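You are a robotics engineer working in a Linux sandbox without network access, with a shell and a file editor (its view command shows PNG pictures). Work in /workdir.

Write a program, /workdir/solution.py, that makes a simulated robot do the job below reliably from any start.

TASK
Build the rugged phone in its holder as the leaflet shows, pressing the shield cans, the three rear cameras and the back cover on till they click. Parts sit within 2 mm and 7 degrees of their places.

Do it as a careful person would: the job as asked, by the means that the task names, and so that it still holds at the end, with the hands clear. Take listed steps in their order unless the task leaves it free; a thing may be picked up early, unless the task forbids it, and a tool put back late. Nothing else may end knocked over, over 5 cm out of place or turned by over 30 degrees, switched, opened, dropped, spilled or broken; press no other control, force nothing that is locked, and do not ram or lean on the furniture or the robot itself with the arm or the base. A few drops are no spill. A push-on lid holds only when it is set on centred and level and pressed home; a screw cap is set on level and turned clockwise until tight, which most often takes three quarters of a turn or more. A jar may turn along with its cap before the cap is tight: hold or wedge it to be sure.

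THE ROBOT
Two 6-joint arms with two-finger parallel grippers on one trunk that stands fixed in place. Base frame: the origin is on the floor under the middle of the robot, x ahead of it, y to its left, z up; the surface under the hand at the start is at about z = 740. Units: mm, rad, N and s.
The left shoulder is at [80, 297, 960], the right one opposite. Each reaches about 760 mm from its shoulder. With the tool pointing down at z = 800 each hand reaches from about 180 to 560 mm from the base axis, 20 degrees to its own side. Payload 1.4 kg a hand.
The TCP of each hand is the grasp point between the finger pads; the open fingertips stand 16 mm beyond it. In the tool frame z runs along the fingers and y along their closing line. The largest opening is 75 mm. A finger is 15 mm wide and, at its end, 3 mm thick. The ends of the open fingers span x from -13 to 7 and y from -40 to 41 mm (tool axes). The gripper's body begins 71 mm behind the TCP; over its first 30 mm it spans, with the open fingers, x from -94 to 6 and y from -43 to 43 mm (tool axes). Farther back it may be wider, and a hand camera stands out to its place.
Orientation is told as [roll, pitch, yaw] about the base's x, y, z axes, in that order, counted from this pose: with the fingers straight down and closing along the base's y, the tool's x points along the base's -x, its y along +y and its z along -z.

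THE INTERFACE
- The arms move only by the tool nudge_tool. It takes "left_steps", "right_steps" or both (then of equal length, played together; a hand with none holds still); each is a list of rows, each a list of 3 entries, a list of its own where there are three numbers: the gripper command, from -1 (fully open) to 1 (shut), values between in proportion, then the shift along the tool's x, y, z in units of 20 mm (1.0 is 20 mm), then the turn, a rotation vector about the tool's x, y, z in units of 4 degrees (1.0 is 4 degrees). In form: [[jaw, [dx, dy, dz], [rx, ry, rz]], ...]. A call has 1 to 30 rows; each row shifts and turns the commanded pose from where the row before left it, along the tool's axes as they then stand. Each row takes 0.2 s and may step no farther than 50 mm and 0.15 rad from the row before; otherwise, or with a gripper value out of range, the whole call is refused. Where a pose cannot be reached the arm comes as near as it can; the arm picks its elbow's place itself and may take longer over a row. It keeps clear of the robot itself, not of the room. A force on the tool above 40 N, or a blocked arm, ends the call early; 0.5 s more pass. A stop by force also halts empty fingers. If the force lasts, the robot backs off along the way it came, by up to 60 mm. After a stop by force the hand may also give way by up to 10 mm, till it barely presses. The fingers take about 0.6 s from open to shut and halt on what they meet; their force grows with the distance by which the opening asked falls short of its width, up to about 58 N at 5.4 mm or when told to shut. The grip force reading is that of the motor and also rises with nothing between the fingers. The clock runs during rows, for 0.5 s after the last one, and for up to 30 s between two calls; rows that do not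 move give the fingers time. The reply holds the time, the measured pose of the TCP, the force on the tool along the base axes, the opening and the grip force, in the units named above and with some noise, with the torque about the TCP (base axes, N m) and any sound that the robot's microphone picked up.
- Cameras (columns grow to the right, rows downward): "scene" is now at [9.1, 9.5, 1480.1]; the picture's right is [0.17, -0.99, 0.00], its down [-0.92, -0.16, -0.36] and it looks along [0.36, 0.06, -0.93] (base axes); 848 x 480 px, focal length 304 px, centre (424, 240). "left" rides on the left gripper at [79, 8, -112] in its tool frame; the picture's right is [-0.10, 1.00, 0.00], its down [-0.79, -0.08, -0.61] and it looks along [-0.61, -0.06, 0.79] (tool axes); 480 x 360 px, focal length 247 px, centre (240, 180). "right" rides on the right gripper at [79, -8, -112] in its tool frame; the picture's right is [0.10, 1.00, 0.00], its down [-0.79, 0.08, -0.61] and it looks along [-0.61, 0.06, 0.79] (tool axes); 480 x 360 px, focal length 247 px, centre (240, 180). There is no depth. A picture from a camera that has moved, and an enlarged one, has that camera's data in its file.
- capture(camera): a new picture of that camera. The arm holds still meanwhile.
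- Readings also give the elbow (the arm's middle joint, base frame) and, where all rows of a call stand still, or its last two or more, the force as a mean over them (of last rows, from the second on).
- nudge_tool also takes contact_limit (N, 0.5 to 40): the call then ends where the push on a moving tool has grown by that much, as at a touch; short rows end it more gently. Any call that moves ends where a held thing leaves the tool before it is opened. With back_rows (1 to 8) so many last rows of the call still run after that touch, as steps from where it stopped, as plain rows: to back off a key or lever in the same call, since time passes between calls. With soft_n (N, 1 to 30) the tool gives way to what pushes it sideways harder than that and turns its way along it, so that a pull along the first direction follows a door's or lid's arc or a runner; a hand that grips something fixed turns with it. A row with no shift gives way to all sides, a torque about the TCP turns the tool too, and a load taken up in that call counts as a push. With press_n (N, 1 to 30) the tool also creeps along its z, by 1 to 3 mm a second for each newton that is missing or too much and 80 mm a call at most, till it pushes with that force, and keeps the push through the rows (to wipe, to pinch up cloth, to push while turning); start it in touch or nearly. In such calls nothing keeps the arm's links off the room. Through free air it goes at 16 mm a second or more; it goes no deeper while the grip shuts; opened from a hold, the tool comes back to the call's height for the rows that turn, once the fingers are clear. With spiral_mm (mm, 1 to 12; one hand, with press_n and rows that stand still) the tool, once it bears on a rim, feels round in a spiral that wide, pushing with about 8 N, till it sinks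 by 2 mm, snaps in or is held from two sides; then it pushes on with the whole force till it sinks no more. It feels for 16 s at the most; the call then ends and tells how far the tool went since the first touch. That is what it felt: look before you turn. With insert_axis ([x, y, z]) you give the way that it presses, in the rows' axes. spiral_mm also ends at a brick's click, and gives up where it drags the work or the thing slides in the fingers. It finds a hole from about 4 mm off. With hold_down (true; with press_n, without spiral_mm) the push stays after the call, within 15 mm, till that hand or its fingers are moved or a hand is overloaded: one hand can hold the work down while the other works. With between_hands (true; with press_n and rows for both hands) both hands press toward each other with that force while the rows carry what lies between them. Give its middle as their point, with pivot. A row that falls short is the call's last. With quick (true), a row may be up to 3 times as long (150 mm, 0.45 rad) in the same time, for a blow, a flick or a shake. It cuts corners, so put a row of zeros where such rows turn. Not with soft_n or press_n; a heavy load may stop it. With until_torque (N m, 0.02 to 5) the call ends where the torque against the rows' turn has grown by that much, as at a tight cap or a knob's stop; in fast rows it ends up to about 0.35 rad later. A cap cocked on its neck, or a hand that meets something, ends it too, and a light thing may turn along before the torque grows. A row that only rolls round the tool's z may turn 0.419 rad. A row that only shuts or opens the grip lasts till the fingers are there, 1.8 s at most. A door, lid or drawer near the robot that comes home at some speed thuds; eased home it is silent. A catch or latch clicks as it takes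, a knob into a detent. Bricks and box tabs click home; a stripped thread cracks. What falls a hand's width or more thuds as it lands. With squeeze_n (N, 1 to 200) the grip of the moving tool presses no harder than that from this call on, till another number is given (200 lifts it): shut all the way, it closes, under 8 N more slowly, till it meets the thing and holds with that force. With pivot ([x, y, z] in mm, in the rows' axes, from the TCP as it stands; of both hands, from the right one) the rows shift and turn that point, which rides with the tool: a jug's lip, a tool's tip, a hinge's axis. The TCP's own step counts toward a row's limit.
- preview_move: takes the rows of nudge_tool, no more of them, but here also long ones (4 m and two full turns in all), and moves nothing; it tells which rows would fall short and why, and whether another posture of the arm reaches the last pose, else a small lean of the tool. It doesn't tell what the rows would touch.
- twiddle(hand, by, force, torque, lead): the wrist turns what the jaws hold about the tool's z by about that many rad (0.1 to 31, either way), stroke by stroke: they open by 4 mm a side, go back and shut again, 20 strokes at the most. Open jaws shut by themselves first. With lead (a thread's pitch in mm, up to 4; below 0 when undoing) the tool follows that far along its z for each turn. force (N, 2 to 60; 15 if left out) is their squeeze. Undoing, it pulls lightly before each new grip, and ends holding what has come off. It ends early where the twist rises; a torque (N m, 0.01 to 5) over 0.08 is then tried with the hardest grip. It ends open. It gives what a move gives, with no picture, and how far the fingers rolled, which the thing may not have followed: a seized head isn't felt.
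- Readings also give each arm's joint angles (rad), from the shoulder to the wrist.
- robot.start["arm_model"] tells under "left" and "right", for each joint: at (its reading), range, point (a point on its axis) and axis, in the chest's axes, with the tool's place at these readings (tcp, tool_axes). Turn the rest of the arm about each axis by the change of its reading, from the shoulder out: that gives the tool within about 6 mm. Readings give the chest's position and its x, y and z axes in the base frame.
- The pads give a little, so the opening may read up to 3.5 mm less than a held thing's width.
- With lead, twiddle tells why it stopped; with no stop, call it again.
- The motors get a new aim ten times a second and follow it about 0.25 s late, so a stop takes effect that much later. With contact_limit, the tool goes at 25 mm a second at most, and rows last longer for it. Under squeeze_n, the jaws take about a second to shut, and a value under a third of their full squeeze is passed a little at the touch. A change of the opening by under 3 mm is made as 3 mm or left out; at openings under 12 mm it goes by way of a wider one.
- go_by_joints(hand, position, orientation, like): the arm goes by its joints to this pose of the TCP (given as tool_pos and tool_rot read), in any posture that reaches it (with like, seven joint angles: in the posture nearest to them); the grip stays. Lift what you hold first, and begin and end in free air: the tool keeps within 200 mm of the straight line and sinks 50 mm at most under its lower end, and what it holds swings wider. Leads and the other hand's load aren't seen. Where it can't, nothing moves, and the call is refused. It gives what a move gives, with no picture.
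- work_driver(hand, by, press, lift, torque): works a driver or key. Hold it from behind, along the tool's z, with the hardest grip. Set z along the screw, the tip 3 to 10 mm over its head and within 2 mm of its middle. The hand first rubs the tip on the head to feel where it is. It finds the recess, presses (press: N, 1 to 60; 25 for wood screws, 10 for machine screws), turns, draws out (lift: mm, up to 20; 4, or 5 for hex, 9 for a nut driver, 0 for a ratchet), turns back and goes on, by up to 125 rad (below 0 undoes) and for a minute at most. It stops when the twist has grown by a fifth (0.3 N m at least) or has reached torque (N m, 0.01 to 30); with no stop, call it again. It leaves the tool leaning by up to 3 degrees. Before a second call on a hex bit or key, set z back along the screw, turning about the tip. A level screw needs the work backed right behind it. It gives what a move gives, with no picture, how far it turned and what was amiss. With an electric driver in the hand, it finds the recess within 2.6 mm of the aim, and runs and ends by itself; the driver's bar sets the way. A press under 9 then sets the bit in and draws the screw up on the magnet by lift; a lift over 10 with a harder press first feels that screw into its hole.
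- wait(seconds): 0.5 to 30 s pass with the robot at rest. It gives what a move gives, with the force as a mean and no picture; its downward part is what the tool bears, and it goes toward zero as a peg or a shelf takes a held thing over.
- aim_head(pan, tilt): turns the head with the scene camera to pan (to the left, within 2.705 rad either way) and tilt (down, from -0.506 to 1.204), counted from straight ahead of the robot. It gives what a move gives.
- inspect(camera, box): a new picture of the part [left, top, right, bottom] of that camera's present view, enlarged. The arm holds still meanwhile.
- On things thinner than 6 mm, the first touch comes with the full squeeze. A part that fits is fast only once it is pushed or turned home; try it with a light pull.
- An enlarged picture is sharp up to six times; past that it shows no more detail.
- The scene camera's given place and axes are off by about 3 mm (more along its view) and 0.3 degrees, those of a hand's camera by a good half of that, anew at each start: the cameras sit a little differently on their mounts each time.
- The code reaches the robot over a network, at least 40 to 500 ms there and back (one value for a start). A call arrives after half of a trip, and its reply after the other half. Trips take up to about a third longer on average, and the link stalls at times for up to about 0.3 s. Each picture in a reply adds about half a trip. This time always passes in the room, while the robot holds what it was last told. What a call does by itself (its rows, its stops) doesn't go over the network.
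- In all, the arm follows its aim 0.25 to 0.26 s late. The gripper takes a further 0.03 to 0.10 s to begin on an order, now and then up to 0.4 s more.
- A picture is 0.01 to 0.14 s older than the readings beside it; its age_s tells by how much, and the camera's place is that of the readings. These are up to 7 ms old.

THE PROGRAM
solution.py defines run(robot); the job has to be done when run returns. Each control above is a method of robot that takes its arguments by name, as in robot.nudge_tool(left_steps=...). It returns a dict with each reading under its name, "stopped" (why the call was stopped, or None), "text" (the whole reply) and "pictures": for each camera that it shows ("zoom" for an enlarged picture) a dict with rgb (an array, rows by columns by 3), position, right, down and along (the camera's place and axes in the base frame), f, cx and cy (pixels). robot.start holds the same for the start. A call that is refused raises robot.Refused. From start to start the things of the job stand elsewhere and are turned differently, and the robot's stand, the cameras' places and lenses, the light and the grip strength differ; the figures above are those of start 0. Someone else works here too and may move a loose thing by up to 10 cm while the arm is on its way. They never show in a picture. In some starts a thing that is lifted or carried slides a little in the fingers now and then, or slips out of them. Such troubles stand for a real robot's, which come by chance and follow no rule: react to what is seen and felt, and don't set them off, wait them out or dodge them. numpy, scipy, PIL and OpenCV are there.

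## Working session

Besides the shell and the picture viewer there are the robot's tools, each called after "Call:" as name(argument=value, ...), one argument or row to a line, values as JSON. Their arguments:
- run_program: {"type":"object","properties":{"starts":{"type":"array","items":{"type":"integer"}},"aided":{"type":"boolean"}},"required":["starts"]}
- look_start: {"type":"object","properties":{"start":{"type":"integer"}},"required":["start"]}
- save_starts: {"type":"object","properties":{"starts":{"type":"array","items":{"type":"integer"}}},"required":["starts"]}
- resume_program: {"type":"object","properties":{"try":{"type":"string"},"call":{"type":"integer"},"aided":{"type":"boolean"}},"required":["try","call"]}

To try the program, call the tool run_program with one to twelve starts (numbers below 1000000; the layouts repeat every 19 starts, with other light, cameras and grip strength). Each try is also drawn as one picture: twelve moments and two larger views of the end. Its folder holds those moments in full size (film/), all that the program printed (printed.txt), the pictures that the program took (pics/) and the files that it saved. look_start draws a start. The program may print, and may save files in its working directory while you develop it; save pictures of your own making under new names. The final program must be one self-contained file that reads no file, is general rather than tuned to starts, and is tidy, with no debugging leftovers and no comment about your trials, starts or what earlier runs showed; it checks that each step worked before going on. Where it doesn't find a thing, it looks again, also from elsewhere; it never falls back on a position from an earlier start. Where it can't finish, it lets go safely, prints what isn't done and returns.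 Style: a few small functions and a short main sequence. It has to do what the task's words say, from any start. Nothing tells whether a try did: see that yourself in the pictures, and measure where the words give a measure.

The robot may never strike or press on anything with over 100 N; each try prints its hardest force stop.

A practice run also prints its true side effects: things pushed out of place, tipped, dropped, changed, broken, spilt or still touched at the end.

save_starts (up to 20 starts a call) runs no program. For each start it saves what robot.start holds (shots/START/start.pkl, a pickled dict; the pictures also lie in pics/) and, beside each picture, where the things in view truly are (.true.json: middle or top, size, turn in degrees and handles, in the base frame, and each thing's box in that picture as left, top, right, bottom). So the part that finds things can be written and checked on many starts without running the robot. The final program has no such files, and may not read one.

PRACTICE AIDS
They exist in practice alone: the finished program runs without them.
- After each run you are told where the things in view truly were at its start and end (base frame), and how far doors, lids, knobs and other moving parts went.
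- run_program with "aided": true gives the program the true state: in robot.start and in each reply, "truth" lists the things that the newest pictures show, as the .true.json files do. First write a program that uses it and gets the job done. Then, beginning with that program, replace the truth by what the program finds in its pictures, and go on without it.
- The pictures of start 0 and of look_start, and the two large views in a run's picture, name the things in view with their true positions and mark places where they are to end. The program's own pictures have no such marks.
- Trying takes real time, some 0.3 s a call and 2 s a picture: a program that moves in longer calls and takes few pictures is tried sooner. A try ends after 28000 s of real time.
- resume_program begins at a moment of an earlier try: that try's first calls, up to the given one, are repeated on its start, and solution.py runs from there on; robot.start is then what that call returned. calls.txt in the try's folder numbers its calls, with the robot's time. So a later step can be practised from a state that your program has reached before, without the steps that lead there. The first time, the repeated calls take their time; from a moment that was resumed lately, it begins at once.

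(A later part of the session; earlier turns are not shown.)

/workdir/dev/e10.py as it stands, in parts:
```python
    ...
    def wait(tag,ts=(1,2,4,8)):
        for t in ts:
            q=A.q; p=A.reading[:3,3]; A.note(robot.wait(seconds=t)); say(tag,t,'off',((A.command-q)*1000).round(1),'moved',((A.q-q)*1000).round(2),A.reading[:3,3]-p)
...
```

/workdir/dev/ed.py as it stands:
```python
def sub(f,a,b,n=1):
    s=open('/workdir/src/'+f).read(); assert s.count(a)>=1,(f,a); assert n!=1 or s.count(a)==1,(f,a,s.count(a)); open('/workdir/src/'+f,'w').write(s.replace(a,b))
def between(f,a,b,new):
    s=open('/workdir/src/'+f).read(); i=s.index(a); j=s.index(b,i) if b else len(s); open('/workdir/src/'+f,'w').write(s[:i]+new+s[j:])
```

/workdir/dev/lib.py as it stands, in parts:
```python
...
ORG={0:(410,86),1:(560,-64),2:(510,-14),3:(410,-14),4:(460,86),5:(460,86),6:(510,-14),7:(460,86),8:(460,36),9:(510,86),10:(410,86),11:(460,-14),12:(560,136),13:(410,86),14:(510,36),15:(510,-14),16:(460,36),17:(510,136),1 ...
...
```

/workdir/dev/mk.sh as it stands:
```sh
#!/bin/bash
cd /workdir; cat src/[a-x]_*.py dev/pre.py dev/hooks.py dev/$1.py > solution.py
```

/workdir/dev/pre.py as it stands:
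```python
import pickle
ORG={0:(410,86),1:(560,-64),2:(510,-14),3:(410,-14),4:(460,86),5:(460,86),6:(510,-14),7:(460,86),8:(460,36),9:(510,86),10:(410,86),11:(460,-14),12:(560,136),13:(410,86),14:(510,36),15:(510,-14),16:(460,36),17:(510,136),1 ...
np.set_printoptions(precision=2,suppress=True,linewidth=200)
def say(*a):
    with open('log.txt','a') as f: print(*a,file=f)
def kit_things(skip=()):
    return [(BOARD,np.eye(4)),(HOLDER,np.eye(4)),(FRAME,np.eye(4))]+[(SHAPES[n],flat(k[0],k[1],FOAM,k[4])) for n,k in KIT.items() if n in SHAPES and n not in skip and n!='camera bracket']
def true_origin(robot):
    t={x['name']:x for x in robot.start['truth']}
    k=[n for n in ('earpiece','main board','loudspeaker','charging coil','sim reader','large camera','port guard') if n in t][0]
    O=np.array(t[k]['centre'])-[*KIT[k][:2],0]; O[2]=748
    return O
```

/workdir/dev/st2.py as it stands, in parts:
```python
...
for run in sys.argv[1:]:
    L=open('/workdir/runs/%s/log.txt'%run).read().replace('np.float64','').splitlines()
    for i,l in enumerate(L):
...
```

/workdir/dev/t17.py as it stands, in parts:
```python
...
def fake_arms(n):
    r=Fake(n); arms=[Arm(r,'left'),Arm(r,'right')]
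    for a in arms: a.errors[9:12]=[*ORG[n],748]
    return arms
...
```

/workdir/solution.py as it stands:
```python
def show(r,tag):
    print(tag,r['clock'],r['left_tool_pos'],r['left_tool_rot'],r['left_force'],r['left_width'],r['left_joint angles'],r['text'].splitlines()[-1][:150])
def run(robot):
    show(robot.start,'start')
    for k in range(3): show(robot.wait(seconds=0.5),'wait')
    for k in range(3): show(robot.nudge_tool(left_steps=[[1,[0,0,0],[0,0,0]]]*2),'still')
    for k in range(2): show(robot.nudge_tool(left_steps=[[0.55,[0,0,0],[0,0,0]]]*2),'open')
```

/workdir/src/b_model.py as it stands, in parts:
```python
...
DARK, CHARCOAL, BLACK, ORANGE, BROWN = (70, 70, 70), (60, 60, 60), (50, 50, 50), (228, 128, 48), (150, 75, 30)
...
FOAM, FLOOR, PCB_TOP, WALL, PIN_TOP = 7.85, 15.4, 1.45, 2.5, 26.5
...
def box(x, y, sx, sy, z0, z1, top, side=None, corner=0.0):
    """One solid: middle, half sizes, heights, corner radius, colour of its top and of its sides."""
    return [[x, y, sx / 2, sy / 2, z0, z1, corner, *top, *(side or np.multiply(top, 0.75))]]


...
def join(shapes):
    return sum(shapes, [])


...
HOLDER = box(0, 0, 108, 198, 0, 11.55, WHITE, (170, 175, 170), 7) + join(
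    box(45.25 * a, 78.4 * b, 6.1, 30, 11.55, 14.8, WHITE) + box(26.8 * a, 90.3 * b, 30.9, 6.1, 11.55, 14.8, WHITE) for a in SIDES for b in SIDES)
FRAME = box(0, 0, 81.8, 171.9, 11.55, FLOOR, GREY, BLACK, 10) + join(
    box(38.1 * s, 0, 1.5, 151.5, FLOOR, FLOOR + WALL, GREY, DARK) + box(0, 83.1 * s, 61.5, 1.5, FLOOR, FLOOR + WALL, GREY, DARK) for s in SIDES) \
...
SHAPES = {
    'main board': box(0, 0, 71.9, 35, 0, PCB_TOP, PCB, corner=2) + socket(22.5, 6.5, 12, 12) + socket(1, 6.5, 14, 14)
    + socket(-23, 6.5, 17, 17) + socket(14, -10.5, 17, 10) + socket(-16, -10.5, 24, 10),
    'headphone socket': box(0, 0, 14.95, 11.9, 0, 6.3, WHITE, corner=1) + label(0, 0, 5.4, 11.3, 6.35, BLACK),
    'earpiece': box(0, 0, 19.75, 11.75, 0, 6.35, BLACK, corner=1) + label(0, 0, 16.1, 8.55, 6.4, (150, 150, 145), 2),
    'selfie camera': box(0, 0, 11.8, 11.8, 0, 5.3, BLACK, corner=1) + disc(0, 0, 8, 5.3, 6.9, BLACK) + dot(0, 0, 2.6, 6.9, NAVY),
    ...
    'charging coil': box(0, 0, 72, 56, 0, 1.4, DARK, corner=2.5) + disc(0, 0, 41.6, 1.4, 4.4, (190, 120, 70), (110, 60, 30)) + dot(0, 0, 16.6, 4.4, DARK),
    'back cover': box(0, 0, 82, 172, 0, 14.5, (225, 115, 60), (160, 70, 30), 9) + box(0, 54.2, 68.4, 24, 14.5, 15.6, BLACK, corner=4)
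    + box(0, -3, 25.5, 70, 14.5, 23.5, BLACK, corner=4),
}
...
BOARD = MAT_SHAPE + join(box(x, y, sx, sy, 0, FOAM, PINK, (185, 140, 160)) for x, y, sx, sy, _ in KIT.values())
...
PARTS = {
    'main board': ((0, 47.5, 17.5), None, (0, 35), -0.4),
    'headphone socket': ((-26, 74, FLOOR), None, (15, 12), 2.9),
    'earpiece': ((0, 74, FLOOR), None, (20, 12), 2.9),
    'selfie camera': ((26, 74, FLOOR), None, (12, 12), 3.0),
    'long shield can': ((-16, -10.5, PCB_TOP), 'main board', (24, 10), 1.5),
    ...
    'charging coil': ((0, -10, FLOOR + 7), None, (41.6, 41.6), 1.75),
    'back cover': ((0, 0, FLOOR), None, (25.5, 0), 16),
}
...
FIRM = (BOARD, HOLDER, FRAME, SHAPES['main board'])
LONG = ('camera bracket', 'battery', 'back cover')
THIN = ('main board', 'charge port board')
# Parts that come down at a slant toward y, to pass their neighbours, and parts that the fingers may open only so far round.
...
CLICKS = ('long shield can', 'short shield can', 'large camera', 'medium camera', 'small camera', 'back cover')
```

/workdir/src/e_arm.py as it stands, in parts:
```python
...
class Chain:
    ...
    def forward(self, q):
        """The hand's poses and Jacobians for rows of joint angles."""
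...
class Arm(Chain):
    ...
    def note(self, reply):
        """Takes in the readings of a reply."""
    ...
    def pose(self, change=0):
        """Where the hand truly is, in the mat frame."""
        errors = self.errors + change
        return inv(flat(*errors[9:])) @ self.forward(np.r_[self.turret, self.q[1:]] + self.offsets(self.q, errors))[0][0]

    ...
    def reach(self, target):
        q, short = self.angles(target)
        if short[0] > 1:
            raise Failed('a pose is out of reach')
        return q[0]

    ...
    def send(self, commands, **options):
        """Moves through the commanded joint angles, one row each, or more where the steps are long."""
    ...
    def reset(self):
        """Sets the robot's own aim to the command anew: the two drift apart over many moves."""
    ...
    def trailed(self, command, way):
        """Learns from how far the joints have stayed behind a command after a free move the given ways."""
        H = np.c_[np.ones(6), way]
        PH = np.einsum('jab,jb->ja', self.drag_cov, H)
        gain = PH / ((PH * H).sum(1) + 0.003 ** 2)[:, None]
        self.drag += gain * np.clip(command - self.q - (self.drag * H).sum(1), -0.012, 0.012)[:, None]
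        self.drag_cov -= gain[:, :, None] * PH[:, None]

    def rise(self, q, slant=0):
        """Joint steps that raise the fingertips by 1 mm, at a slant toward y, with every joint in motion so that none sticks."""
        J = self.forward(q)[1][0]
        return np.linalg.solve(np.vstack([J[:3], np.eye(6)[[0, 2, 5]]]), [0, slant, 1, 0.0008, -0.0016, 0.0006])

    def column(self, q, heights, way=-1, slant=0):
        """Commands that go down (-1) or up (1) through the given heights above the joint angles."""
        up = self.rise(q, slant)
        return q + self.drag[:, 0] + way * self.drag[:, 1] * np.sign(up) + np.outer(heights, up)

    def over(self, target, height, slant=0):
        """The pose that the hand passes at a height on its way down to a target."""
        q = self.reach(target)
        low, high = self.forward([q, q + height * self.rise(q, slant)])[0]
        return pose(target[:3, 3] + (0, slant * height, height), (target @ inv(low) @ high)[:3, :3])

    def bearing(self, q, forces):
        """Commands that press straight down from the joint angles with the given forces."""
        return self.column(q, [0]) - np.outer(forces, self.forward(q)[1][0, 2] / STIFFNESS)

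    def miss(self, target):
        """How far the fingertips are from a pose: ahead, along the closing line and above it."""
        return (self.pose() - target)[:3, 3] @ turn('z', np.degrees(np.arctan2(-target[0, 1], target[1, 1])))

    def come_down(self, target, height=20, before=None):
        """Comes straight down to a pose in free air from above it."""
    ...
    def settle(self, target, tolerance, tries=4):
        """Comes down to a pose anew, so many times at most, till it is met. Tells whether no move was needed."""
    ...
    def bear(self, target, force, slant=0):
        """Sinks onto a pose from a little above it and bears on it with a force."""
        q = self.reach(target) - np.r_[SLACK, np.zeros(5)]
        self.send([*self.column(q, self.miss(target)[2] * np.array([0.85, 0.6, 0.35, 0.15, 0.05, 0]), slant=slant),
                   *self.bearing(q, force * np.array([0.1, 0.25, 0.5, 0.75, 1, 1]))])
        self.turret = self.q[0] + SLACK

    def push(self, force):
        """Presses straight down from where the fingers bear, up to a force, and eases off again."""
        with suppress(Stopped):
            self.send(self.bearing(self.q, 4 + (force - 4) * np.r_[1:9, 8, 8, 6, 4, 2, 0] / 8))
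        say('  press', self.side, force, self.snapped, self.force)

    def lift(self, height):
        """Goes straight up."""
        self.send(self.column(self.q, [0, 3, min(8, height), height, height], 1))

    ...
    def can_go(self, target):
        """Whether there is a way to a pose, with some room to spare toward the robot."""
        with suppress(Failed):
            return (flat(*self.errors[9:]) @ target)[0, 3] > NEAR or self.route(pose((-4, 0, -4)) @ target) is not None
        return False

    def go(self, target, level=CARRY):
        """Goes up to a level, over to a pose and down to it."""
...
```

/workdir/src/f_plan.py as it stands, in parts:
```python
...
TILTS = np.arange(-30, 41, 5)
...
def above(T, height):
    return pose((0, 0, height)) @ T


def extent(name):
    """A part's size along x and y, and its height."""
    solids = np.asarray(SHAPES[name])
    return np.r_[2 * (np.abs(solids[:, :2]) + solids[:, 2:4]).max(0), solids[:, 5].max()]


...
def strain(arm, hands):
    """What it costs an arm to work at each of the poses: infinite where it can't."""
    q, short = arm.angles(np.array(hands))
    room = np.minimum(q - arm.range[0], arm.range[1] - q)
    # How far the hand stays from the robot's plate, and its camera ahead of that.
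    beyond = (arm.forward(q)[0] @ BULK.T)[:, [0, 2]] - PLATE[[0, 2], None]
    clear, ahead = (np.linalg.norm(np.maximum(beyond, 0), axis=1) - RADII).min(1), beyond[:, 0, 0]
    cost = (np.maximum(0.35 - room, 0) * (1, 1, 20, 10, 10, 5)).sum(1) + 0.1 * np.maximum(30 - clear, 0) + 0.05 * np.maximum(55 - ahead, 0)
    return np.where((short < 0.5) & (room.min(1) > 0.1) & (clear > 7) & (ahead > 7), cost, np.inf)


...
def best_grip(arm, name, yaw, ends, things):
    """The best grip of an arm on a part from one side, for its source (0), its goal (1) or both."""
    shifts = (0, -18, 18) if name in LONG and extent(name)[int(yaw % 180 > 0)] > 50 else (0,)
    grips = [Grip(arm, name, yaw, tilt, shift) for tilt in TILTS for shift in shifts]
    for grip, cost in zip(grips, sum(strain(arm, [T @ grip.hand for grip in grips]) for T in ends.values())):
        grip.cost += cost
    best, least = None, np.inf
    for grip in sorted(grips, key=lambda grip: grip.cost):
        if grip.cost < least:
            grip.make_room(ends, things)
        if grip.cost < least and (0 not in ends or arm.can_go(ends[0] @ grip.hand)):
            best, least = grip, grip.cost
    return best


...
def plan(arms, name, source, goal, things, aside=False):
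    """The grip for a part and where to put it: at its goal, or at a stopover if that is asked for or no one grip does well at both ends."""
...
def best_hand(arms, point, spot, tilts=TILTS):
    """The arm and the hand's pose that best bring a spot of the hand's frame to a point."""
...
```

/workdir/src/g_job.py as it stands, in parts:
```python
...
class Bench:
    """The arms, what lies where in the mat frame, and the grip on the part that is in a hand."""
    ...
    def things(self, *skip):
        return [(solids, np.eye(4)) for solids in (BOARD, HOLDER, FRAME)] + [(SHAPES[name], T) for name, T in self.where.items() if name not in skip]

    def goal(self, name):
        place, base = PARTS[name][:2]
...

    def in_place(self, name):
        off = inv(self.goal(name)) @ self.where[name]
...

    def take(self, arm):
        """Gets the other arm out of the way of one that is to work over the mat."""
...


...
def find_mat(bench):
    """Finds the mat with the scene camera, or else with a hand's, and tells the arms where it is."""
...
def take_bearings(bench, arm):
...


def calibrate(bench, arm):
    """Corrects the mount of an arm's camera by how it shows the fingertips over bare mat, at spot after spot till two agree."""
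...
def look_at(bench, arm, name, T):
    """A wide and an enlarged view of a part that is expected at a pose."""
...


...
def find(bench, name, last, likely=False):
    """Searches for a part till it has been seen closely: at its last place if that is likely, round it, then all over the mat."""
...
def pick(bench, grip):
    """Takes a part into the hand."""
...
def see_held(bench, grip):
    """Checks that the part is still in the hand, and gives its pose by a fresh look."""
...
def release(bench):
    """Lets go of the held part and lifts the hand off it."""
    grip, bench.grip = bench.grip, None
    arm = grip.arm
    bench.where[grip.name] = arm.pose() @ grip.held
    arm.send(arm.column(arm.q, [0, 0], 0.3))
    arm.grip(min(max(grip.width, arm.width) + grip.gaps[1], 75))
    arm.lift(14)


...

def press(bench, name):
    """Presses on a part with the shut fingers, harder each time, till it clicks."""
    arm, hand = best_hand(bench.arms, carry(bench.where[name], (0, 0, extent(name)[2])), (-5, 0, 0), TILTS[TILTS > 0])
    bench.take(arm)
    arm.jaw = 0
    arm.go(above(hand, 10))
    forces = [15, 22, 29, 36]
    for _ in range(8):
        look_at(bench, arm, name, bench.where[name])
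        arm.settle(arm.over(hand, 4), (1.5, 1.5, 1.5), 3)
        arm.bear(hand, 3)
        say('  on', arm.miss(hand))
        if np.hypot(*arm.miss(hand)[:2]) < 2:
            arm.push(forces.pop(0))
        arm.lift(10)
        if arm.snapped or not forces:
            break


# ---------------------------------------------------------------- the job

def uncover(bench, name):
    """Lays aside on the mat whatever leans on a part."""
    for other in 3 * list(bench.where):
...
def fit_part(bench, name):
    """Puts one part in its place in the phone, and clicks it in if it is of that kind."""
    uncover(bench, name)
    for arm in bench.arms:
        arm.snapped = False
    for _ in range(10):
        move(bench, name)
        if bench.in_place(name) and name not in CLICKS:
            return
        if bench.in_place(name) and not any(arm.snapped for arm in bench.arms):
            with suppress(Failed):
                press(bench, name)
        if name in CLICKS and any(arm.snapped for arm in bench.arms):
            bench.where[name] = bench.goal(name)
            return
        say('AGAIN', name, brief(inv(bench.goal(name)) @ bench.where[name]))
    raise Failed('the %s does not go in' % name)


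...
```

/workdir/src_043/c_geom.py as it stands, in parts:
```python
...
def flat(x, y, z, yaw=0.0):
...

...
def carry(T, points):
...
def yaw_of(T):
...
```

```bash
cd /workdir; cat dev/none.py; cat > dev/e26.py <<'E'
def ramp(arm,to,n): return list(arm.command+(to-arm.command)*(np.arange(1,n+1)/n)[:,None])
def run(robot):
    bench=Bench(robot); find_mat(bench); bench.where.pop('camera bracket')
    for arm in bench.arms: take_bearings(bench,arm)
    name='far antenna strip'; goal=bench.goal(name)
    find(bench,'back cover',pose(2*MAT_MIDDLE))
    for arm in bench.arms[::-1]: calibrate(bench,arm)
    while True:
        grip,place=plan(bench.arms,name,bench.where[name],goal,bench.things(name))
        pick(bench,grip); put(bench,grip,place)
        if place is goal: break
        release(bench); bench.where[name]=place
    arm=grip.arm; target=goal@inv(grip.held); say('grip',arm.side,grip.yaw,grip.tilt)
    for rep in range(4):
        for n,way in ((1,0.3),(4,0.3),(8,0.3),(8,0)):
            arm.come_down(arm.over(target,5)); arm.settle(arm.over(target,5),(1.2,1.2,1.5)); arm.bear(above(target,0.5),4)
            a=arm.pose(); m=arm.miss(target); c=arm.forward(arm.command)[0][0][:3,3]; to=arm.column(arm.q,[0],way)[0]
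            arm.send(ramp(arm,to,n)+[to]); b=arm.pose(); arm.note(robot.wait(seconds=0.5))
            print('relax',n,way,'miss',m,'cmd step',arm.forward(to)[0][0][:3,3]-c,'moved',(b-a)[:3,3],(arm.pose()-b)[:3,3])
        see_held(bench,grip); arm.lift(10); arm.reset()
    print(arm.drag.T*1000)
    free=arm.over(target,8)
    for rep in range(4):
        for n in (0,1,4):
            q=arm.reach(free)-np.r_[SLACK,np.zeros(5)]
            before=arm.column(arm.q,np.array([0.15,0.4,0.8])*20,1)
            commands=[*before,*arm.column(q,20*np.array([1,1,0.6,0.3,0.12,0.04,0]))]
            arm.command=commands[-1]
            arm.send([*commands,commands[-1],*ramp(arm,q+arm.drag[:,0],n)] if n else [*commands,commands[-1]])
            arm.trailed(commands[-1],-np.sign(arm.rise(q))); arm.turret=arm.q[0]+SLACK
            a=arm.miss(free); arm.note(robot.wait(seconds=1))
            print('free',n,a,arm.miss(free)-a)
E
dev/mk.sh e26
```

```text
(no output)
```

Call:
run_program(
  starts=[36,19],
)

```text
start 36: the program ran to its end; ended at 441 s after 242 calls; force stops 0; side effects: rp antenna is still touched; picture: runs/053_start36/film.png
truly, at the start (base frame, mm): earpiece middle [553.0, 361.0, 759.0], turned 0.0 degrees; selfie camera middle [553.0, 411.0, 759.0], turned -90.0 degrees; headphone socket middle [553.0, 458.0, 759.0], turned -90.0 degrees; loudspeaker middle [553.0, -119.0, 759.0], turned -90.0 degrees; vibration motor middle [553.0, -179.0, 759.0], turned -90.0 degrees; sim reader middle [488.0, -119.0, 759.0], turned 0.0 degrees; antenna strip middle [498.0, -179.0, 759.0], turned -90.0 degrees; antenna strip middle [453.0, -179.0, 759.0], turned -90.0 degrees; main board middle [513.0, 296.0, 758.0], turned -90.0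 degrees; camera bracket middle [331.0, 339.0, 751.0], turned 135.0 degrees; charge port board middle [383.0, -119.0, 758.0], turned -90.0 degrees; port guard middle [383.0, -179.0, 759.0], turned -90.0 degrees; flat battery middle [523.0, -32.0, 760.0], turned -90.0 degrees; charging coil middle [388.0, -34.0, 758.0], turned -90.0 degrees; long shield can middle [483.0, 361.0, 758.0], turned -90.0 degrees; short shield can middle [483.0, 411.0, 758.0], turned 0.0 degrees
truly, at the end (base frame, mm): earpiece middle [553.0, 361.0, 759.0], turned 0.0 degrees; loudspeaker middle [553.0, -119.0, 759.0], turned -90.0 degrees; vibration motor middle [553.0, -179.0, 759.0], turned -90.0 degrees; sim reader middle [488.0, -119.0, 759.0], turned 0.0 degrees; antenna strip middle [543.0, 150.0, 774.0], turned -90.0 degrees; antenna strip middle [453.0, -179.0, 759.0], turned -90.0 degrees; main board middle [513.0, 296.0, 758.0], turned -90.0 degrees; camera bracket middle [331.0, 339.0, 751.0], turned 135.0 degrees; charge port board middle [383.0, -119.0, 758.0], turned -90.0 degrees; port guard middle [383.0, -179.0, 759.0], turned -90.0 degrees; flat battery middle [523.0, -32.0, 760.0], turned -90.0 degrees; charging coil middle [388.0, -34.0, 758.0], turned -90.0 degrees; long shield can middle [483.0, 361.0, 758.0], turned -90.0 degrees; large camera middle [413.0, 361.0, 760.0], turned -90.0 degrees; rugged back cover middle [357.0, 178.0, 760.0], turned 63.0 degrees; rugged phone frame middle [510.0, 136.0, 767.0], turned -90.0 degrees
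relax 1 0.3 miss [-0.19 -0.36 -0.22] cmd step [11.53 -3.21 25.15] moved [0.52 0.67 1.31] [ 0.12 -0.05 -0.  ]
relax 4 0.3 miss [ 0.1  -0.07 -0.22] cmd step [11.77 -3.47 25.15] moved [0.11 0.6  1.01] [ 0.  -0.   0.1]
relax 8 0.3 miss [-0.04 -0.47 -0.3 ] cmd step [11.34 -3.33 25.06] moved [0.71 0.09 2.39] [ 0.12 -0.05  0.3 ]
relax 8 0 miss [ 0.49 -0.36 -0.62] cmd step [10.66 -3.32 22.18] moved [0.45 0.41 1.4 ] [0. 0. 0.]
relax 1 0.3 miss [ 0.15 -0.16 -1.16] cmd step [11.64 -3.49 24.21] moved [0.53 0.44 1.6 ] [0. 0. 0.]
relax 4 0.3 miss [ 0.34 -0.44 -0.86] cmd step [11.38 -3.7  24.51] moved [0.15 0.64 1.41] [ 0.04 -0.2   0.09]
relax 8 0.3 miss [-0.23  0.17  0.33] cmd step [11.99 -3.13 25.71] moved [-0.05  0.31  1.41] [0. 0. 0.]
relax 8 0 miss [ 0.12 -0.52 -1.05] cmd step [10.51 -2.95 21.75] moved [ 0.45 -0.03  1.29] [-0.09  0.03  0.1 ]
relax 1 0.3 miss [ 0.13 -0.42 -1.11] cmd step [11.36 -3.47 24.29] moved [ 2.66 -0.82  7.14] [ 0.07 -0.26  0.19]
relax 4 0.3 miss [ 0.22 -0.1  -1.21] cmd step [11.7  -3.57 24.18] moved [0.44 0.2  1.9 ] [0. 0. 0.]
relax 8 0.3 miss [-0.14 -0.61 -1.19] cmd step [11.16 -3.21 24.19] moved [0.32 0.32 1.4 ] [0. 0. 0.]
relax 8 0 miss [ 0.56 -0.07 -1.2 ] cmd step [10.91 -3.37 21.62] moved [0.66 0.12 1.1 ] [0. 0. 0.]
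relax 1 0.3 miss [ 0.12 -0.47 -1.11] cmd step [11.33 -3.48 24.28] moved [0.05 0.71 1.41] [ 0.  -0.   0.1]
relax 4 0.3 miss [-0.11 -0.13  0.29] cmd step [11.65 -3.24 25.69] moved [0.31 0.39 1.2 ] [ 0.09 -0.03 -0.  ]
relax 8 0.3 miss [ 0.41 -0.88 -1.31] cmd step [10.92 -3.78 24.09] moved [ 2.34 -0.38  4.46] [ 0.79 -0.45 -0.72]
relax 8 0 miss [ 0.41 -0.88 -1.41] cmd step [10.11 -3.23 21.4 ] moved [0.43 0.35 1.1 ] [-0.01 -0.36 -0.01]
[[-0.72  1.1  -5.3   2.07 -0.25 -0.43]
 [ 4.59 12.9   8.59  6.78  8.6   4.8 ]]
free 0 [-0.19  0.27  0.46] [-0.1 -0.1 -0.1]
free 1 [0.77 1.84 1.05] [-0.1 -0.1 -0.1]
free 4 [ 0.68  0.49 -0.14] [-0.37 -0.02 -0.19]
free 0 [0.09 0.2  1.56] [-0.1  -0.01 -0.1 ]
free 1 [-0.19 -0.86  0.2 ] [-0.05  1.44 -0.03]
free 4 [ 1.08  0.59 -0.84] [ 0.   0.1 -0.1]
free 0 [-0.26 -0.02 -1.42] [-0.  -0.  -0.1]
free 1 [0.58 0.8  0.46] [ 0.04  0.08 -0.5 ]
free 4 [0.56 0.82 1.56] [-0.03 -0.09 -0.1 ]
free 0 [-0.71 -1.09 -3.49] [ 0.   0.1 -0. ]
free 1 [ 0.75  0.38 -1.73] [0.03 0.13 0.1 ]
free 4 [ 0.03  0.49 -0.12] [ 0.34 -0.08  0.29]

start 19: the program ran to its end; ended at 429 s after 216 calls; force stops 0; side effects: rp antenna is still touched; picture: runs/053_start19/film.png
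truly, at the start (base frame, mm): earpiece middle [453.0, 311.0, 759.0], turned 0.0 degrees; selfie camera middle [453.0, 361.0, 759.0], turned -90.0 degrees; headphone socket middle [453.0, 408.0, 759.0], turned -90.0 degrees; loudspeaker middle [453.0, -169.0, 759.0], turned -90.0 degrees; vibration motor middle [453.0, -229.0, 759.0], turned -90.0 degrees; sim reader middle [388.0, -169.0, 759.0], turned 0.0 degrees; antenna strip middle [398.0, -229.0, 759.0], turned -90.0 degrees; antenna strip middle [353.0, -229.0, 759.0], turned -90.0 degrees; main board middle [413.0, 246.0, 758.0], turned -90.0 degrees; camera bracket middle [216.0, 283.0, 751.0], turned -20.0 degrees; charge port board middle [283.0, -169.0, 758.0], turned -90.0 degrees; port guard middle [283.0, -229.0, 759.0], turned -90.0 degrees; flat battery middle [423.0, -82.0, 760.0], turned -90.0 degrees; charging coil middle [288.0, -84.0, 758.0], turned -90.0 degrees; long shield can middle [383.0, 311.0, 758.0], turned -90.0 degrees; short shield can middle [383.0, 361.0, 758.0], turned 0.0 degrees
truly, at the end (base frame, mm): earpiece middle [453.0, 311.0, 759.0], turned 0.0 degrees; antenna strip middle [444.0, 99.0, 777.0], turned -90.0 degrees; main board middle [413.0, 246.0, 758.0], turned -90.0 degrees; camera bracket middle [216.0, 283.0, 751.0], turned -20.0 degrees; charge port board middle [283.0, -169.0, 758.0], turned -90.0 degrees; port guard middle [283.0, -229.0, 759.0], turned -90.0 degrees; flat battery middle [423.0, -82.0, 760.0], turned -90.0 degrees; charging coil middle [288.0, -84.0, 758.0], turned -90.0 degrees; long shield can middle [383.0, 311.0, 758.0], turned -90.0 degrees; short shield can middle [383.0, 361.0, 758.0], turned 0.0 degrees; large camera middle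 [313.0, 311.0, 760.0], turned -90.0 degrees; medium camera middle [313.0, 361.0, 760.0], turned -90.0 degrees; small camera middle [313.0, 408.0, 760.0], turned -90.0 degrees; rugged back cover middle [215.0, 130.0, 760.0], turned -96.0 degrees; rugged phone frame middle [410.0, 86.0, 767.0], turned -90.0 degrees; phone job board middle [348.0, 86.0, 752.0], turned -90.0 degrees
relax 1 0.3 miss [-0.19 -0.14 -0.42] cmd step [10.68 13.93 29.13] moved [0.5  0.7  1.41] [-0.23  0.16 -0.18]
relax 4 0.3 miss [-0.17 -0.14 -0.6 ] cmd step [10.66 13.93 28.94] moved [0.02 0.79 1.32] [ 0.05  0.05 -0.  ]
relax 8 0.3 miss [-0.03  0.17 -0.48] cmd step [10.36 14.05 29.07] moved [0.13 1.09 1.73] [ 0.05  0.05 -0.  ]
relax 8 0 miss [-0.02  0.16 -0.57] cmd step [ 9.92 13.23 26.31] moved [-0.04  0.86  1.02] [0. 0. 0.]
relax 1 0.3 miss [-0.75 -0.45 -1.38] cmd step [10.9  13.35 28.22] moved [0.37 0.83 2.31] [-0.05 -0.05 -0.2 ]
relax 4 0.3 miss [-0.85 -0.63 -1.31] cmd step [11.06 13.25 28.33] moved [0.41 0.63 1.53] [-0.34  0.01 -0.32]
relax 8 0.3 miss [-1.02 -0.59 -1.44] cmd step [11.05 13.09 28.13] moved [0.21 0.72 1.12] [0. 0. 0.]
relax 8 0 miss [-0.87 -0.42 -1.42] cmd step [10.4  12.38 25.54] moved [0.17 1.07 1.02] [-0.02  0.01 -0.  ]
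relax 1 0.3 miss [-1.13  0.06 -1.29] cmd step [10.39 12.99 28.37] moved [1.43 1.38 2.8 ] [-0.18  0.15 -0.22]
relax 4 0.3 miss [-1.01  0.21 -1.25] cmd step [10.23 13.09 28.37] moved [0.46 0.3  1.14] [ 0.08  0.11 -0.11]
relax 8 0.3 miss [-1.14  0.14 -1.28] cmd step [10.32 12.99 28.33] moved [0.74 1.27 1.  ] [ 0.15 -0.03  0.01]
relax 8 0 miss [-0.87  0.05 -1.42] cmd step [ 9.96 12.38 25.55] moved [0.18 0.94 1.22] [0. 0. 0.]
relax 1 0.3 miss [-0.84  0.07 -1.35] cmd step [10.34 13.22 28.33] moved [0.27 0.84 0.81] [0.1  0.09 0.2 ]
relax 4 0.3 miss [-0.66 -0.15 -1.75] cmd step [10.57 13.39 27.91] moved [0.29 0.79 2.3 ] [ 0.1   0.09 -0.  ]
relax 8 0.3 miss [-0.42  0.48 -1.43] cmd step [ 9.94 13.66 28.23] moved [0.38 0.7  0.99] [-0.01  0.01 -0.  ]
relax 8 0 miss [-0.53 -0.05 -1.54] cmd step [10.03 12.7  25.44] moved [0.53 1.32 0.97] [ 0.1 -0.  -0. ]
[[-2.01  0.94 -3.58  1.29 -3.48 -0.48]
 [ 4.48 12.84  8.96  7.05  8.42  5.07]]
free 0 [-1.11 -0.17 -0.16] [-0.2  -0.01 -0.2 ]
free 1 [-0.15  0.59 -0.45] [ 0.  -0.  -0.1]
free 4 [-0.39 -0.22 -0.47] [-0.  -0.1  0.1]
free 0 [-0.73  0.26 -0.72] [-0.26 -0.14 -0.11]
free 1 [-0.41  0.69 -0.58] [ 0.21 -0.08 -0.01]
free 4 [-1.42  0.82 -3.01] [ 0.02 -0.2   0.11]
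free 0 [-0.26 -0.11  0.55] [-0.2  -0.01 -0.1 ]
free 1 [-0.59  1.64 -1.69] [-0.21 -0.33  0.21]
free 4 [0.01 0.8  0.13] [0.21 0.   0.2 ]
free 0 [-0.35 -0.29  0.35] [-0.1 -0.  -0.1]
free 1 [-0.59  1.13  0.02] [ 0.1 -0.2  0.3]
free 4 [ 0.87 -0.2   1.66] [-0.1   0.11 -0.31]
```

```bash
cd /workdir; grep -H "FAILED" runs/0{39,43,46,48}*/log.txt | sed 's/np.float64//g; s/\[[0-9]*\]//g; s/runs.//; s/.log.txt:FAILED//; s/\[(.*//' | cut -c1-150 | uniq -c | awk '$2!~/^039/' | head -70
```

```text
      1 043_start20 large camera the large camera is not where it was 
      1 043_start20 large camera the large camera lies amiss 
      1 043_start20 battery a pose is out of reach 
      1 043_start20 charging coil the fingers missed the charging coil 
      1 043_start20 charging coil stopped in row 1 (right hand): the held thing left the tool; the commanded pose is now the measured one 
      1 043_start20 charging coil stopped in row 2 (right hand): the held thing left the tool; the commanded pose is now the measured one 
      2 043_start20 charging coil the fingers missed the charging coil 
      1 043_start22 sim reader a pose is out of reach 
      1 043_start22 charge port board the charge port board lies amiss 
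      1 043_start22 port guard a pose is out of reach 
      1 043_start22 port guard the fingers missed the port guard 
      5 043_start23 main board the main board does not seat 
      1 043_start23 long shield can the long shield can does not seat 
      1 043_start23 far antenna strip the far antenna strip is not where it was 
      1 043_start23 battery the battery lies amiss 
      3 043_start23 battery the fingers do not get round the battery 
      1 043_start23 battery the battery is not where it was 
      2 043_start23 battery the fingers missed the battery 
      1 043_start23 battery the battery does not seat 
      3 043_start23 charging coil the fingers missed the charging coil 
      1 043_start23 charging coil the charging coil does not seat 
      6 043_start23 charging coil the fingers missed the charging coil 
      1 043_start28 charging coil the fingers missed the charging coil 
      1 043_start28 back cover the back cover does not seat 
      1 043_start28 back cover the back cover lies amiss 
      9 043_start31 port guard the fingers do not get round the port guard 
      1 043_start38 camera bracket the robot's body is in the way 
      9 043_start38 camera bracket no grip suits the camera bracket 
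      1 046_start23 camera bracket stopped in row 3 (left hand): the force on the tool passed its limit at 40 N (the readings are from after the stop); the co
      1 046_start31 long shield can the long shield can does not seat 
      1 046_start32 camera bracket the hand camera finds no bearings 
      1 046_start32 port guard stopped in row 11 (right hand): the held thing left the tool; the commanded pose is now the measured one 
      2 046_start38 camera bracket the robot's body is in the way 
      1 046_start38 camera bracket the arm fell short 
      1 046_start38 port guard the port guard does not seat 
      1 046_start38 battery stopped in row 4 (right hand): the held thing left the tool; the commanded pose is now the measured one 
     10 048_start19 back cover no grip suits the back cover 
      1 048_start36 far antenna strip the far antenna strip lies amiss 
      2 048_start36 far antenna strip the fingers missed the far antenna strip 
      6 048_start36 far antenna strip no grip suits the far antenna strip 
      1 048_start39 battery stopped in row 15 (right hand): the held thing left the tool; the commanded pose is now the measured one 
      1 048_start39 battery no grip suits the battery 
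```

```bash
cd /workdir; rm -rf src_048; cp -r src src_048; python3 - <<'E'
exec(open('/workdir/dev/ed.py').read())
sub('src/e_arm.py','''        """Sinks onto a pose from a little above it and bears on it with a force."""''','''        """Sinks onto a pose from a little above it, bears on it with a force and eases off, as no click is heard between calls."""''')
sub('src/e_arm.py','''*self.bearing(q, force * np.array([0.1, 0.25, 0.5, 0.75, 1, 1]))])''','''*self.bearing(q, force * np.array([0.1, 0.25, 0.5, 0.75, 1, 1, 1, 1, 0.6, 0.2])), *self.leaning(q, [-0.8, -0.4])])''')
sub('src/e_arm.py','''    def over(self, target, height, slant=0):''','''    def leaning(self, q, ways):
        """Commands that stay at the joint angles, and take up so much of the friction against going down (-1) or up (1)."""
        return self.column(q, np.zeros(len(ways)), np.c_[ways])

    def over(self, target, height, slant=0):''')
sub('src/e_arm.py','''self.send(self.bearing(self.q, 4 + (force - 4) * np.r_[1:9, 8, 8, 6, 4, 2, 0] / 8))''','''self.send([*self.bearing(self.q, force * np.r_[0:9, 8, 8, 6, 4, 2, 1, 0] / 8), *self.leaning(self.q, [-0.5, 0])])''')
sub('src/e_arm.py','''self.send(self.column(self.q, [0, 3, min(8, height), height, height], 1))''','''self.send([*self.leaning(self.q, [0.5]), *self.column(self.q, [0, 2, 5, min(9, height), height, height], 1)])''')
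sub('src/g_job.py','''    arm.send(arm.column(arm.q, [0, 0], 0.3))
    arm.grip(min(max(grip.width, arm.width) + grip.gaps[1], 75))
    arm.lift(14)''','''    arm.send(arm.leaning(arm.q, [-0.15]))
    a = arm.pose()
    arm.jaw = min(max(grip.width, arm.width) + grip.gaps[1], 75)
    arm.send(arm.leaning(arm.q, [0, 0.2, 0.4, 0.4]))
    say('  released', (a @ grip.held - bench.where[grip.name])[:3, 3], (arm.pose() - a)[:3, 3], arm.width - arm.jaw)
    arm.lift(14)''')
between('src/g_job.py','def press(bench, name):','# ---------------------------------------------------------------- the job','''def press(bench, name):
    """Presses on a part with the shut fingers, harder each time, till it clicks. Tells whether it is home."""
    arm, hand = best_hand(bench.arms, carry(bench.where[name], (0, 0, extent(name)[2])), (-5, 0, 0), TILTS[TILTS > 0])
    bench.take(arm)
    arm.jaw = 0
    arm.go(above(hand, 10))
    forces = [15, 22, 29, 36]
    for _ in range(8):
        look_at(bench, arm, name, bench.where[name])
        arm.settle(arm.over(hand, 4), (1.5, 1.5, 1.5), 3)
        arm.bear(hand, 3)
        miss = arm.miss(hand)
        say('  on', miss)
        if np.hypot(*miss[:2]) < 2 and not arm.snapped:
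            arm.push(forces.pop(0))
        arm.lift(10)
        if arm.snapped or not forces:
            break
    # A part that lies at the depth of its seat and takes the hardest push has clicked unheard.
    return arm.snapped or not forces and miss[2] < -1


''')
between('src/g_job.py','''        if bench.in_place(name) and name not in CLICKS:''','''        say('AGAIN', name''','''        with suppress(Failed):
            if any(arm.snapped for arm in bench.arms) and name in CLICKS or bench.in_place(name) and (name not in CLICKS or press(bench, name)):
                bench.where[name] = bench.goal(name) if name in CLICKS else bench.where[name]
                return
''')
sub('src/b_model.py','''    'back cover': box(0, 0, 82, 172, 0, 14.5, (225, 115, 60), (160, 70, 30), 9) + box(0, 54.2, 68.4, 24, 14.5, 15.6, BLACK, corner=4)
    + box(0, -3, 25.5, 70, 14.5, 23.5, BLACK, corner=4),''','''    'back cover': box(0, 3, 82, 172, 0, 14.5, (225, 115, 60), (160, 70, 30), 9) + box(0, 57.2, 68.4, 24, 14.5, 15.6, BLACK, corner=4)
    + box(0, 0, 25.5, 70, 14.5, 23.5, BLACK, corner=4),''')
sub('src/b_model.py',"""'back cover': ((0, 0, FLOOR), None, (25.5, 0), 16),""","""'back cover': ((0, -3, FLOOR), None, (25.5, 70), 16),""")
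sub('src/f_plan.py','''+ 0.1 * np.maximum(30 - clear, 0) + 0.05 * np.maximum(55 - ahead, 0)
    return np.where((short < 0.5) & (room.min(1) > 0.1) & (clear > 7) & (ahead > 7), cost, np.inf)''','''+ np.interp(clear, (-10, 7, 30), (10, 2.3, 0)) + 0.05 * np.maximum(55 - ahead, 0)
    return np.where((short < 0.5) & (room.min(1) > 0.1) & (clear > -10) & (ahead > 7), cost, np.inf)''')
E
sed -n '/^def fit_part/,/^def run/p' src/g_job.py; cat dev/t17.py | head -40; python3 dev/show.py 048_start39 $(grep -o "\[[0-9]*\]   level" runs/048_start39/log.txt | head -1 | tr -dc 0-9) -w -p
```

```text
def fit_part(bench, name):
    """Puts one part in its place in the phone, and clicks it in if it is of that kind."""
    uncover(bench, name)
    for arm in bench.arms:
        arm.snapped = False
    for _ in range(10):
        move(bench, name)
        if bench.in_place(name) and name not in CLICKS:
            return
        if bench.in_place(name) and not any(arm.snapped for arm in bench.arms):
            with suppress(Failed):
                press(bench, name)
        if name in CLICKS and any(arm.snapped for arm in bench.arms):
            bench.where[name] = bench.goal(name)
            return
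        say('AGAIN', name, brief(inv(bench.goal(name)) @ bench.where[name]))
    raise Failed('the %s does not go in' % name)


def run(robot):
exec(open('/workdir/dev/lib.py').read())
BR={0:(-194,197,-20),1:(-154,355,93),2:(-156,341,157),3:(-171,247,78),4:(-81,145,175),5:(-22,338,-64),6:(-215,200,-35),7:(-178,342,118),8:(-161,260,-106),9:(-172,184,122),10:(-201,140,-126),11:(-170,285,-139),12:(-19,315,120),13:(-190,258,178),14:(-46,177,73),15:(-161,295,136),16:(-176,339,47),17:(-179,203,135),18:(-182,219,-129)}
class Fake:
    Refused=KeyError
    def __init__(s,n): s.start=pickle.load(open('/workdir/shots/%d/start.pkl'%n,'rb'))
    def go_by_joints(s,**k): return s.start
    def preview_move(s,**k): return {'text':''}
def fake_arms(n):
    r=Fake(n); arms=[Arm(r,'left'),Arm(r,'right')]
    for a in arms: a.errors[9:12]=[*ORG[n],748]
    return arms
if __name__=='__main__':
  for n in map(int,sys.argv[1:]):
    arms=fake_arms(n); where={k:flat(x,y,FOAM,yaw) for k,(x,y,_,_,yaw) in KIT.items()}
    where['camera bracket']=pickle.load(open('/workdir/dev/brt.pkl','rb')).get(n,flat(*BR[n][:2],0,BR[n][2]+90)); where['back cover']=flat(-150,0,0,37*n)
    out=[]; t=time.time()
    for name in PARTS:
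        place,base=PARTS[name][:2]; goal=(where[base] if base else np.eye(4))@pose(place)
        things=[(BOARD,np.eye(4)),(HOLDER,np.eye(4)),(FRAME,np.eye(4))]+[(SHAPES[k],T) for k,T in where.items() if k!=name]
        txt=name[:9]+':'
        for leg in range(3):
            try: g,to=plan(arms,name,where[name],goal,things)
            except Failed as e: txt+='FAIL'; where[name]=goal; break
            txt+='%s%d/%d c%.1f g%g,%g'%(g.arm.side[0],g.yaw,g.tilt,g.cost,*g.gaps); where[name]=to
            if to is goal: break
            txt+=' VIA(%d,%d,%d) '%(*to[:2,3],yaw_of(to))
        out.append(txt)
    print(n,round(time.time()-t),' | '.join(out))Traceback (most recent call last):
  File "<stdin>", line 2, in <module>
  File "<string>", line 2, in sub
FileNotFoundError: [Errno 2] No such file or directory: '/workdir/src/src/e_arm.py'
```

```bash
cd /workdir; python3 - <<'E'
exec(open('/workdir/dev/ed.py').read())
sub('e_arm.py','''        """Sinks onto a pose from a little above it and bears on it with a force."""''','''        """Sinks onto a pose from a little above it, bears on it with a force and eases off, as no click is heard between calls."""''')
sub('e_arm.py','''*self.bearing(q, force * np.array([0.1, 0.25, 0.5, 0.75, 1, 1]))])''','''*self.bearing(q, force * np.array([0.1, 0.25, 0.5, 0.75, 1, 1, 1, 1, 0.6, 0.2])), *self.leaning(q, [-0.8, -0.4])])''')
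sub('e_arm.py','''    def over(self, target, height, slant=0):''','''    def leaning(self, q, ways):
        """Commands that stay at the joint angles, and take up so much of the friction against going down (-1) or up (1)."""
        return self.column(q, np.zeros(len(ways)), np.c_[ways])

    def over(self, target, height, slant=0):''')
sub('e_arm.py','''self.send(self.bearing(self.q, 4 + (force - 4) * np.r_[1:9, 8, 8, 6, 4, 2, 0] / 8))''','''self.send([*self.bearing(self.q, force * np.r_[0:9, 8, 8, 6, 4, 2, 1, 0] / 8), *self.leaning(self.q, [-0.5, 0])])''')
sub('e_arm.py','''self.send(self.column(self.q, [0, 3, min(8, height), height, height], 1))''','''self.send([*self.leaning(self.q, [0.5]), *self.column(self.q, [0, 2, 5, min(9, height), height, height], 1)])''')
sub('g_job.py','''    arm.send(arm.column(arm.q, [0, 0], 0.3))
    arm.grip(min(max(grip.width, arm.width) + grip.gaps[1], 75))
    arm.lift(14)''','''    arm.send(arm.leaning(arm.q, [-0.15]))
    a = arm.pose()
    arm.jaw = min(max(grip.width, arm.width) + grip.gaps[1], 75)
    arm.send(arm.leaning(arm.q, [0, 0.2, 0.4, 0.4]))
    say('  released', (a @ grip.held - bench.where[grip.name])[:3, 3], (arm.pose() - a)[:3, 3], round(arm.width - arm.jaw, 1))
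    arm.lift(14)''')
between('g_job.py','def press(bench, name):','# ---------------------------------------------------------------- the job','''def press(bench, name):
    """Presses on a part with the shut fingers, harder each time, till it clicks. Tells whether it is home."""
    arm, hand = best_hand(bench.arms, carry(bench.where[name], (0, 0, extent(name)[2])), (-5, 0, 0), TILTS[TILTS > 0])
    bench.take(arm)
    arm.jaw = 0
    arm.go(above(hand, 10))
    forces = [15, 22, 29, 36]
    for _ in range(8):
        look_at(bench, arm, name, bench.where[name])
        arm.settle(arm.over(hand, 4), (1.5, 1.5, 1.5), 3)
        arm.bear(hand, 3)
        miss = arm.miss(hand) + (0, 0, (bench.where[name] - bench.goal(name))[2, 3])
        say('  on', miss, 'snapped' * arm.snapped)
        if np.hypot(*miss[:2]) < 2 and not arm.snapped:
            arm.push(forces.pop(0))
        arm.lift(10)
        if arm.snapped or not forces:
            break
    # A part that lies as deep as its seat and takes the hardest push has clicked unheard.
    return arm.snapped or not forces and miss[2] < 0.8


''')
between('g_job.py','''        if bench.in_place(name) and name not in CLICKS:''','''        say('AGAIN', name''','''        if name not in CLICKS and bench.in_place(name):
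            return
        with suppress(Failed):
            if name in CLICKS and (any(arm.snapped for arm in bench.arms) or bench.in_place(name) and press(bench, name)):
                bench.where[name] = bench.goal(name)
                return
''')
sub('b_model.py','''    'back cover': box(0, 0, 82, 172, 0, 14.5, (225, 115, 60), (160, 70, 30), 9) + box(0, 54.2, 68.4, 24, 14.5, 15.6, BLACK, corner=4)
    + box(0, -3, 25.5, 70, 14.5, 23.5, BLACK, corner=4),''','''    'back cover': box(0, 3, 82, 172, 0, 14.5, (225, 115, 60), (160, 70, 30), 9) + box(0, 57.2, 68.4, 24, 14.5, 15.6, BLACK, corner=4)
    + box(0, 0, 25.5, 70, 14.5, 23.5, BLACK, corner=4),''')
sub('b_model.py',"""'back cover': ((0, 0, FLOOR), None, (25.5, 0), 16),""","""'back cover': ((0, -3, FLOOR), None, (25.5, 70), 16),""")
sub('f_plan.py','''+ 0.1 * np.maximum(30 - clear, 0) + 0.05 * np.maximum(55 - ahead, 0)
    return np.where((short < 0.5) & (room.min(1) > 0.1) & (clear > 7) & (ahead > 7), cost, np.inf)''','''+ np.interp(clear, (-10, 7, 30), (10, 2.3, 0)) + 0.05 * np.maximum(55 - ahead, 0)
    return np.where((short < 0.5) & (room.min(1) > 0.1) & (clear > -10) & (ahead > 7), cost, np.inf)''')
E
sed -n '/^def fit_part/,/^def run/p' src/g_job.py; python3 dev/show.py 048_start39 $(grep -o "\[[0-9]*\]   level" runs/048_start39/log.txt | head -1 | tr -dc 0-9) -w -p
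```

```text
def fit_part(bench, name):
    """Puts one part in its place in the phone, and clicks it in if it is of that kind."""
    uncover(bench, name)
    for arm in bench.arms:
        arm.snapped = False
    for _ in range(10):
        move(bench, name)
        if name not in CLICKS and bench.in_place(name):
            return
        with suppress(Failed):
            if name in CLICKS and (any(arm.snapped for arm in bench.arms) or bench.in_place(name) and press(bench, name)):
                bench.where[name] = bench.goal(name)
                return
        say('AGAIN', name, brief(inv(bench.goal(name)) @ bench.where[name]))
    raise Failed('the %s does not go in' % name)


def run(robot):
```

View /workdir/v/a.png

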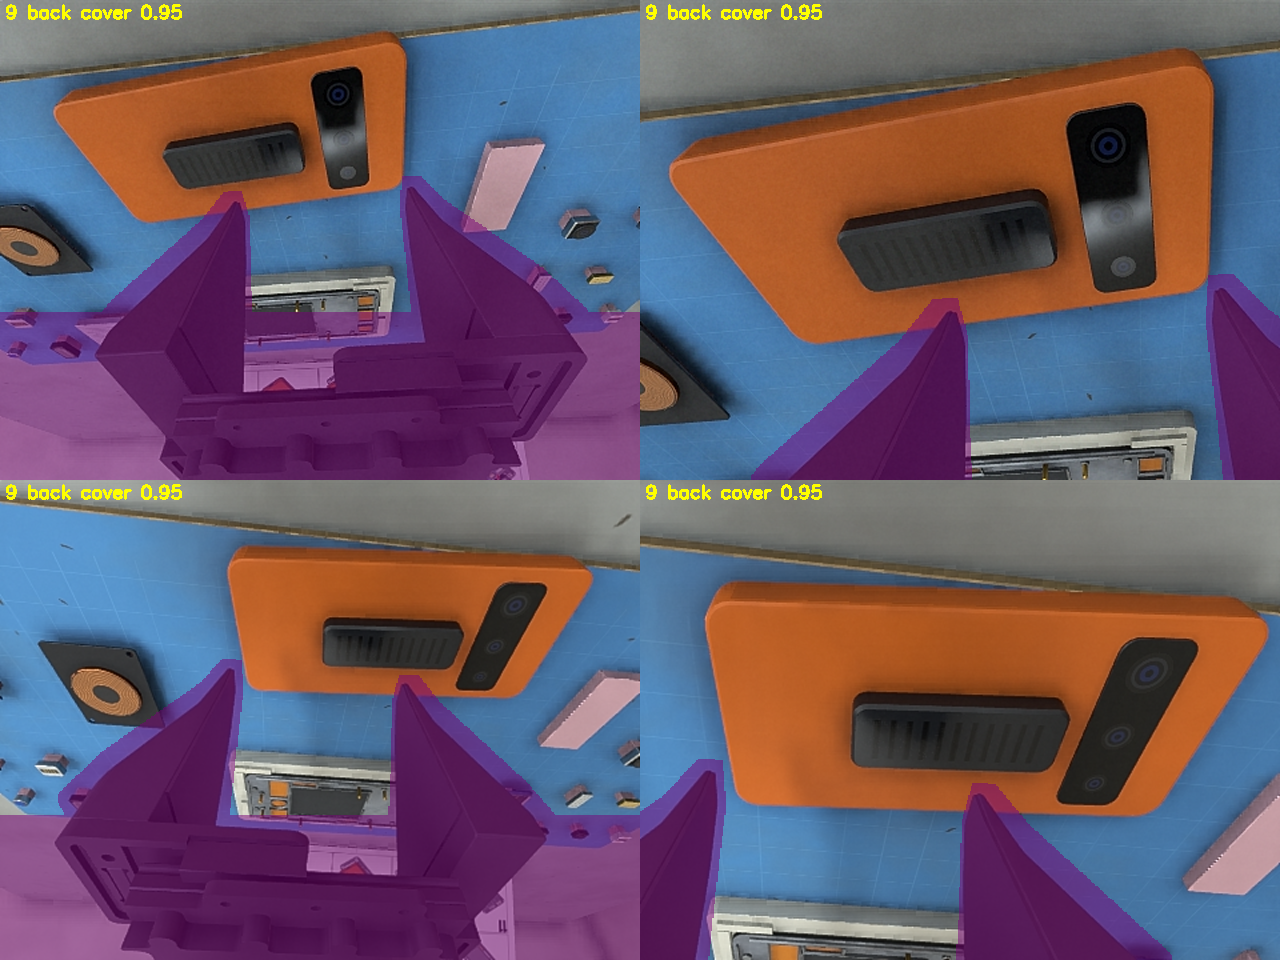

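```bash
cd /workdir; python3 - <<'E'
exec(open('/workdir/dev/ed.py').read())
sub('f_plan.py',"if name in LONG and extent(name)[int(yaw % 180 > 0)] > 50 else","if PARTS[name][2][yaw % 180 > 0] > 50 else")
sub('b_model.py',"LONG = ('camera bracket', 'battery', 'back cover')\n","")
E
cat > dev/t41.py <<'E'
# planner for the cover
exec(open('/workdir/dev/t17.py').read().split("if __name__")[0])
for n,x,y,yaw in ((0,215,130,-6),(0,200,100,0),(0,215,60,45),(0,225,86,90),(3,265,23,149),(1,376,-57,4),(12,425,114,181),(10,268,86,0),(14,357,93,-70)):
  out=[]
  for seed in range(2):
    arms=fake_arms(n); rng=np.random.default_rng(seed)
    for a in arms: a.errors[:6]=rng.normal(0,0.025,6)*(seed>0)
    where={}
    name='back cover'
    for k in list(PARTS)[:19]: where[k]=(where[PARTS[k][1]] if PARTS[k][1] else np.eye(4))@pose(PARTS[k][0])
    where[name]=flat(x-ORG[n][0],y-ORG[n][1],0,yaw); goal=pose(PARTS[name][0])
    things=[(BOARD,np.eye(4)),(HOLDER,np.eye(4)),(FRAME,np.eye(4))]+[(SHAPES[k],T) for k,T in where.items() if k!=name]
    txt=''
    for leg in range(3):
        try: g,to=plan(arms,name,where[name],goal,things)
        except Failed as e: txt+='FAIL'; break
        txt+='%s%d/%d%s:%.1f'%(g.arm.side[0],g.yaw,g.tilt,'s%d'%np.hypot(*g.axes[:2,3]) if g.axes[:2,3].any() else '',g.cost); where[name]=to
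        if to is goal: break
        txt+='>(%d,%d,%d)'%(*to[:2,3],yaw_of(to))
    out.append(txt)
  print(n,x,y,yaw,' | '.join(out),flush=True)
E
python3 dev/t41.py
```

```text
0 215 130 -6 l270/20s18:9.5 | l270/15s18:8.9
0 200 100 0 l0/-25:9.7>(-120,0,0)l270/5:0.2 | l0/-25:9.6>(-120,0,0)l270/5:0.2
0 215 60 45 l270/-10s18:4.4 | l270/-10s18:4.3
0 225 86 90 l270/-10s18:4.1 | l270/-5s18:3.8
3 265 23 149 l270/5:1.2 | l270/5:1.1
1 376 -57 4 r0/20:4.1 | r0/20:4.3
12 425 114 181 l90/-5:1.4 | l90/-5:1.7
10 268 86 0 l270/5:0.2 | l270/5:0.2
14 357 93 -70 r90/25s18:3.4 | r90/30:3.4
```

```bash
cd /workdir; dev/mk.sh none
```

```text
(no output)
```

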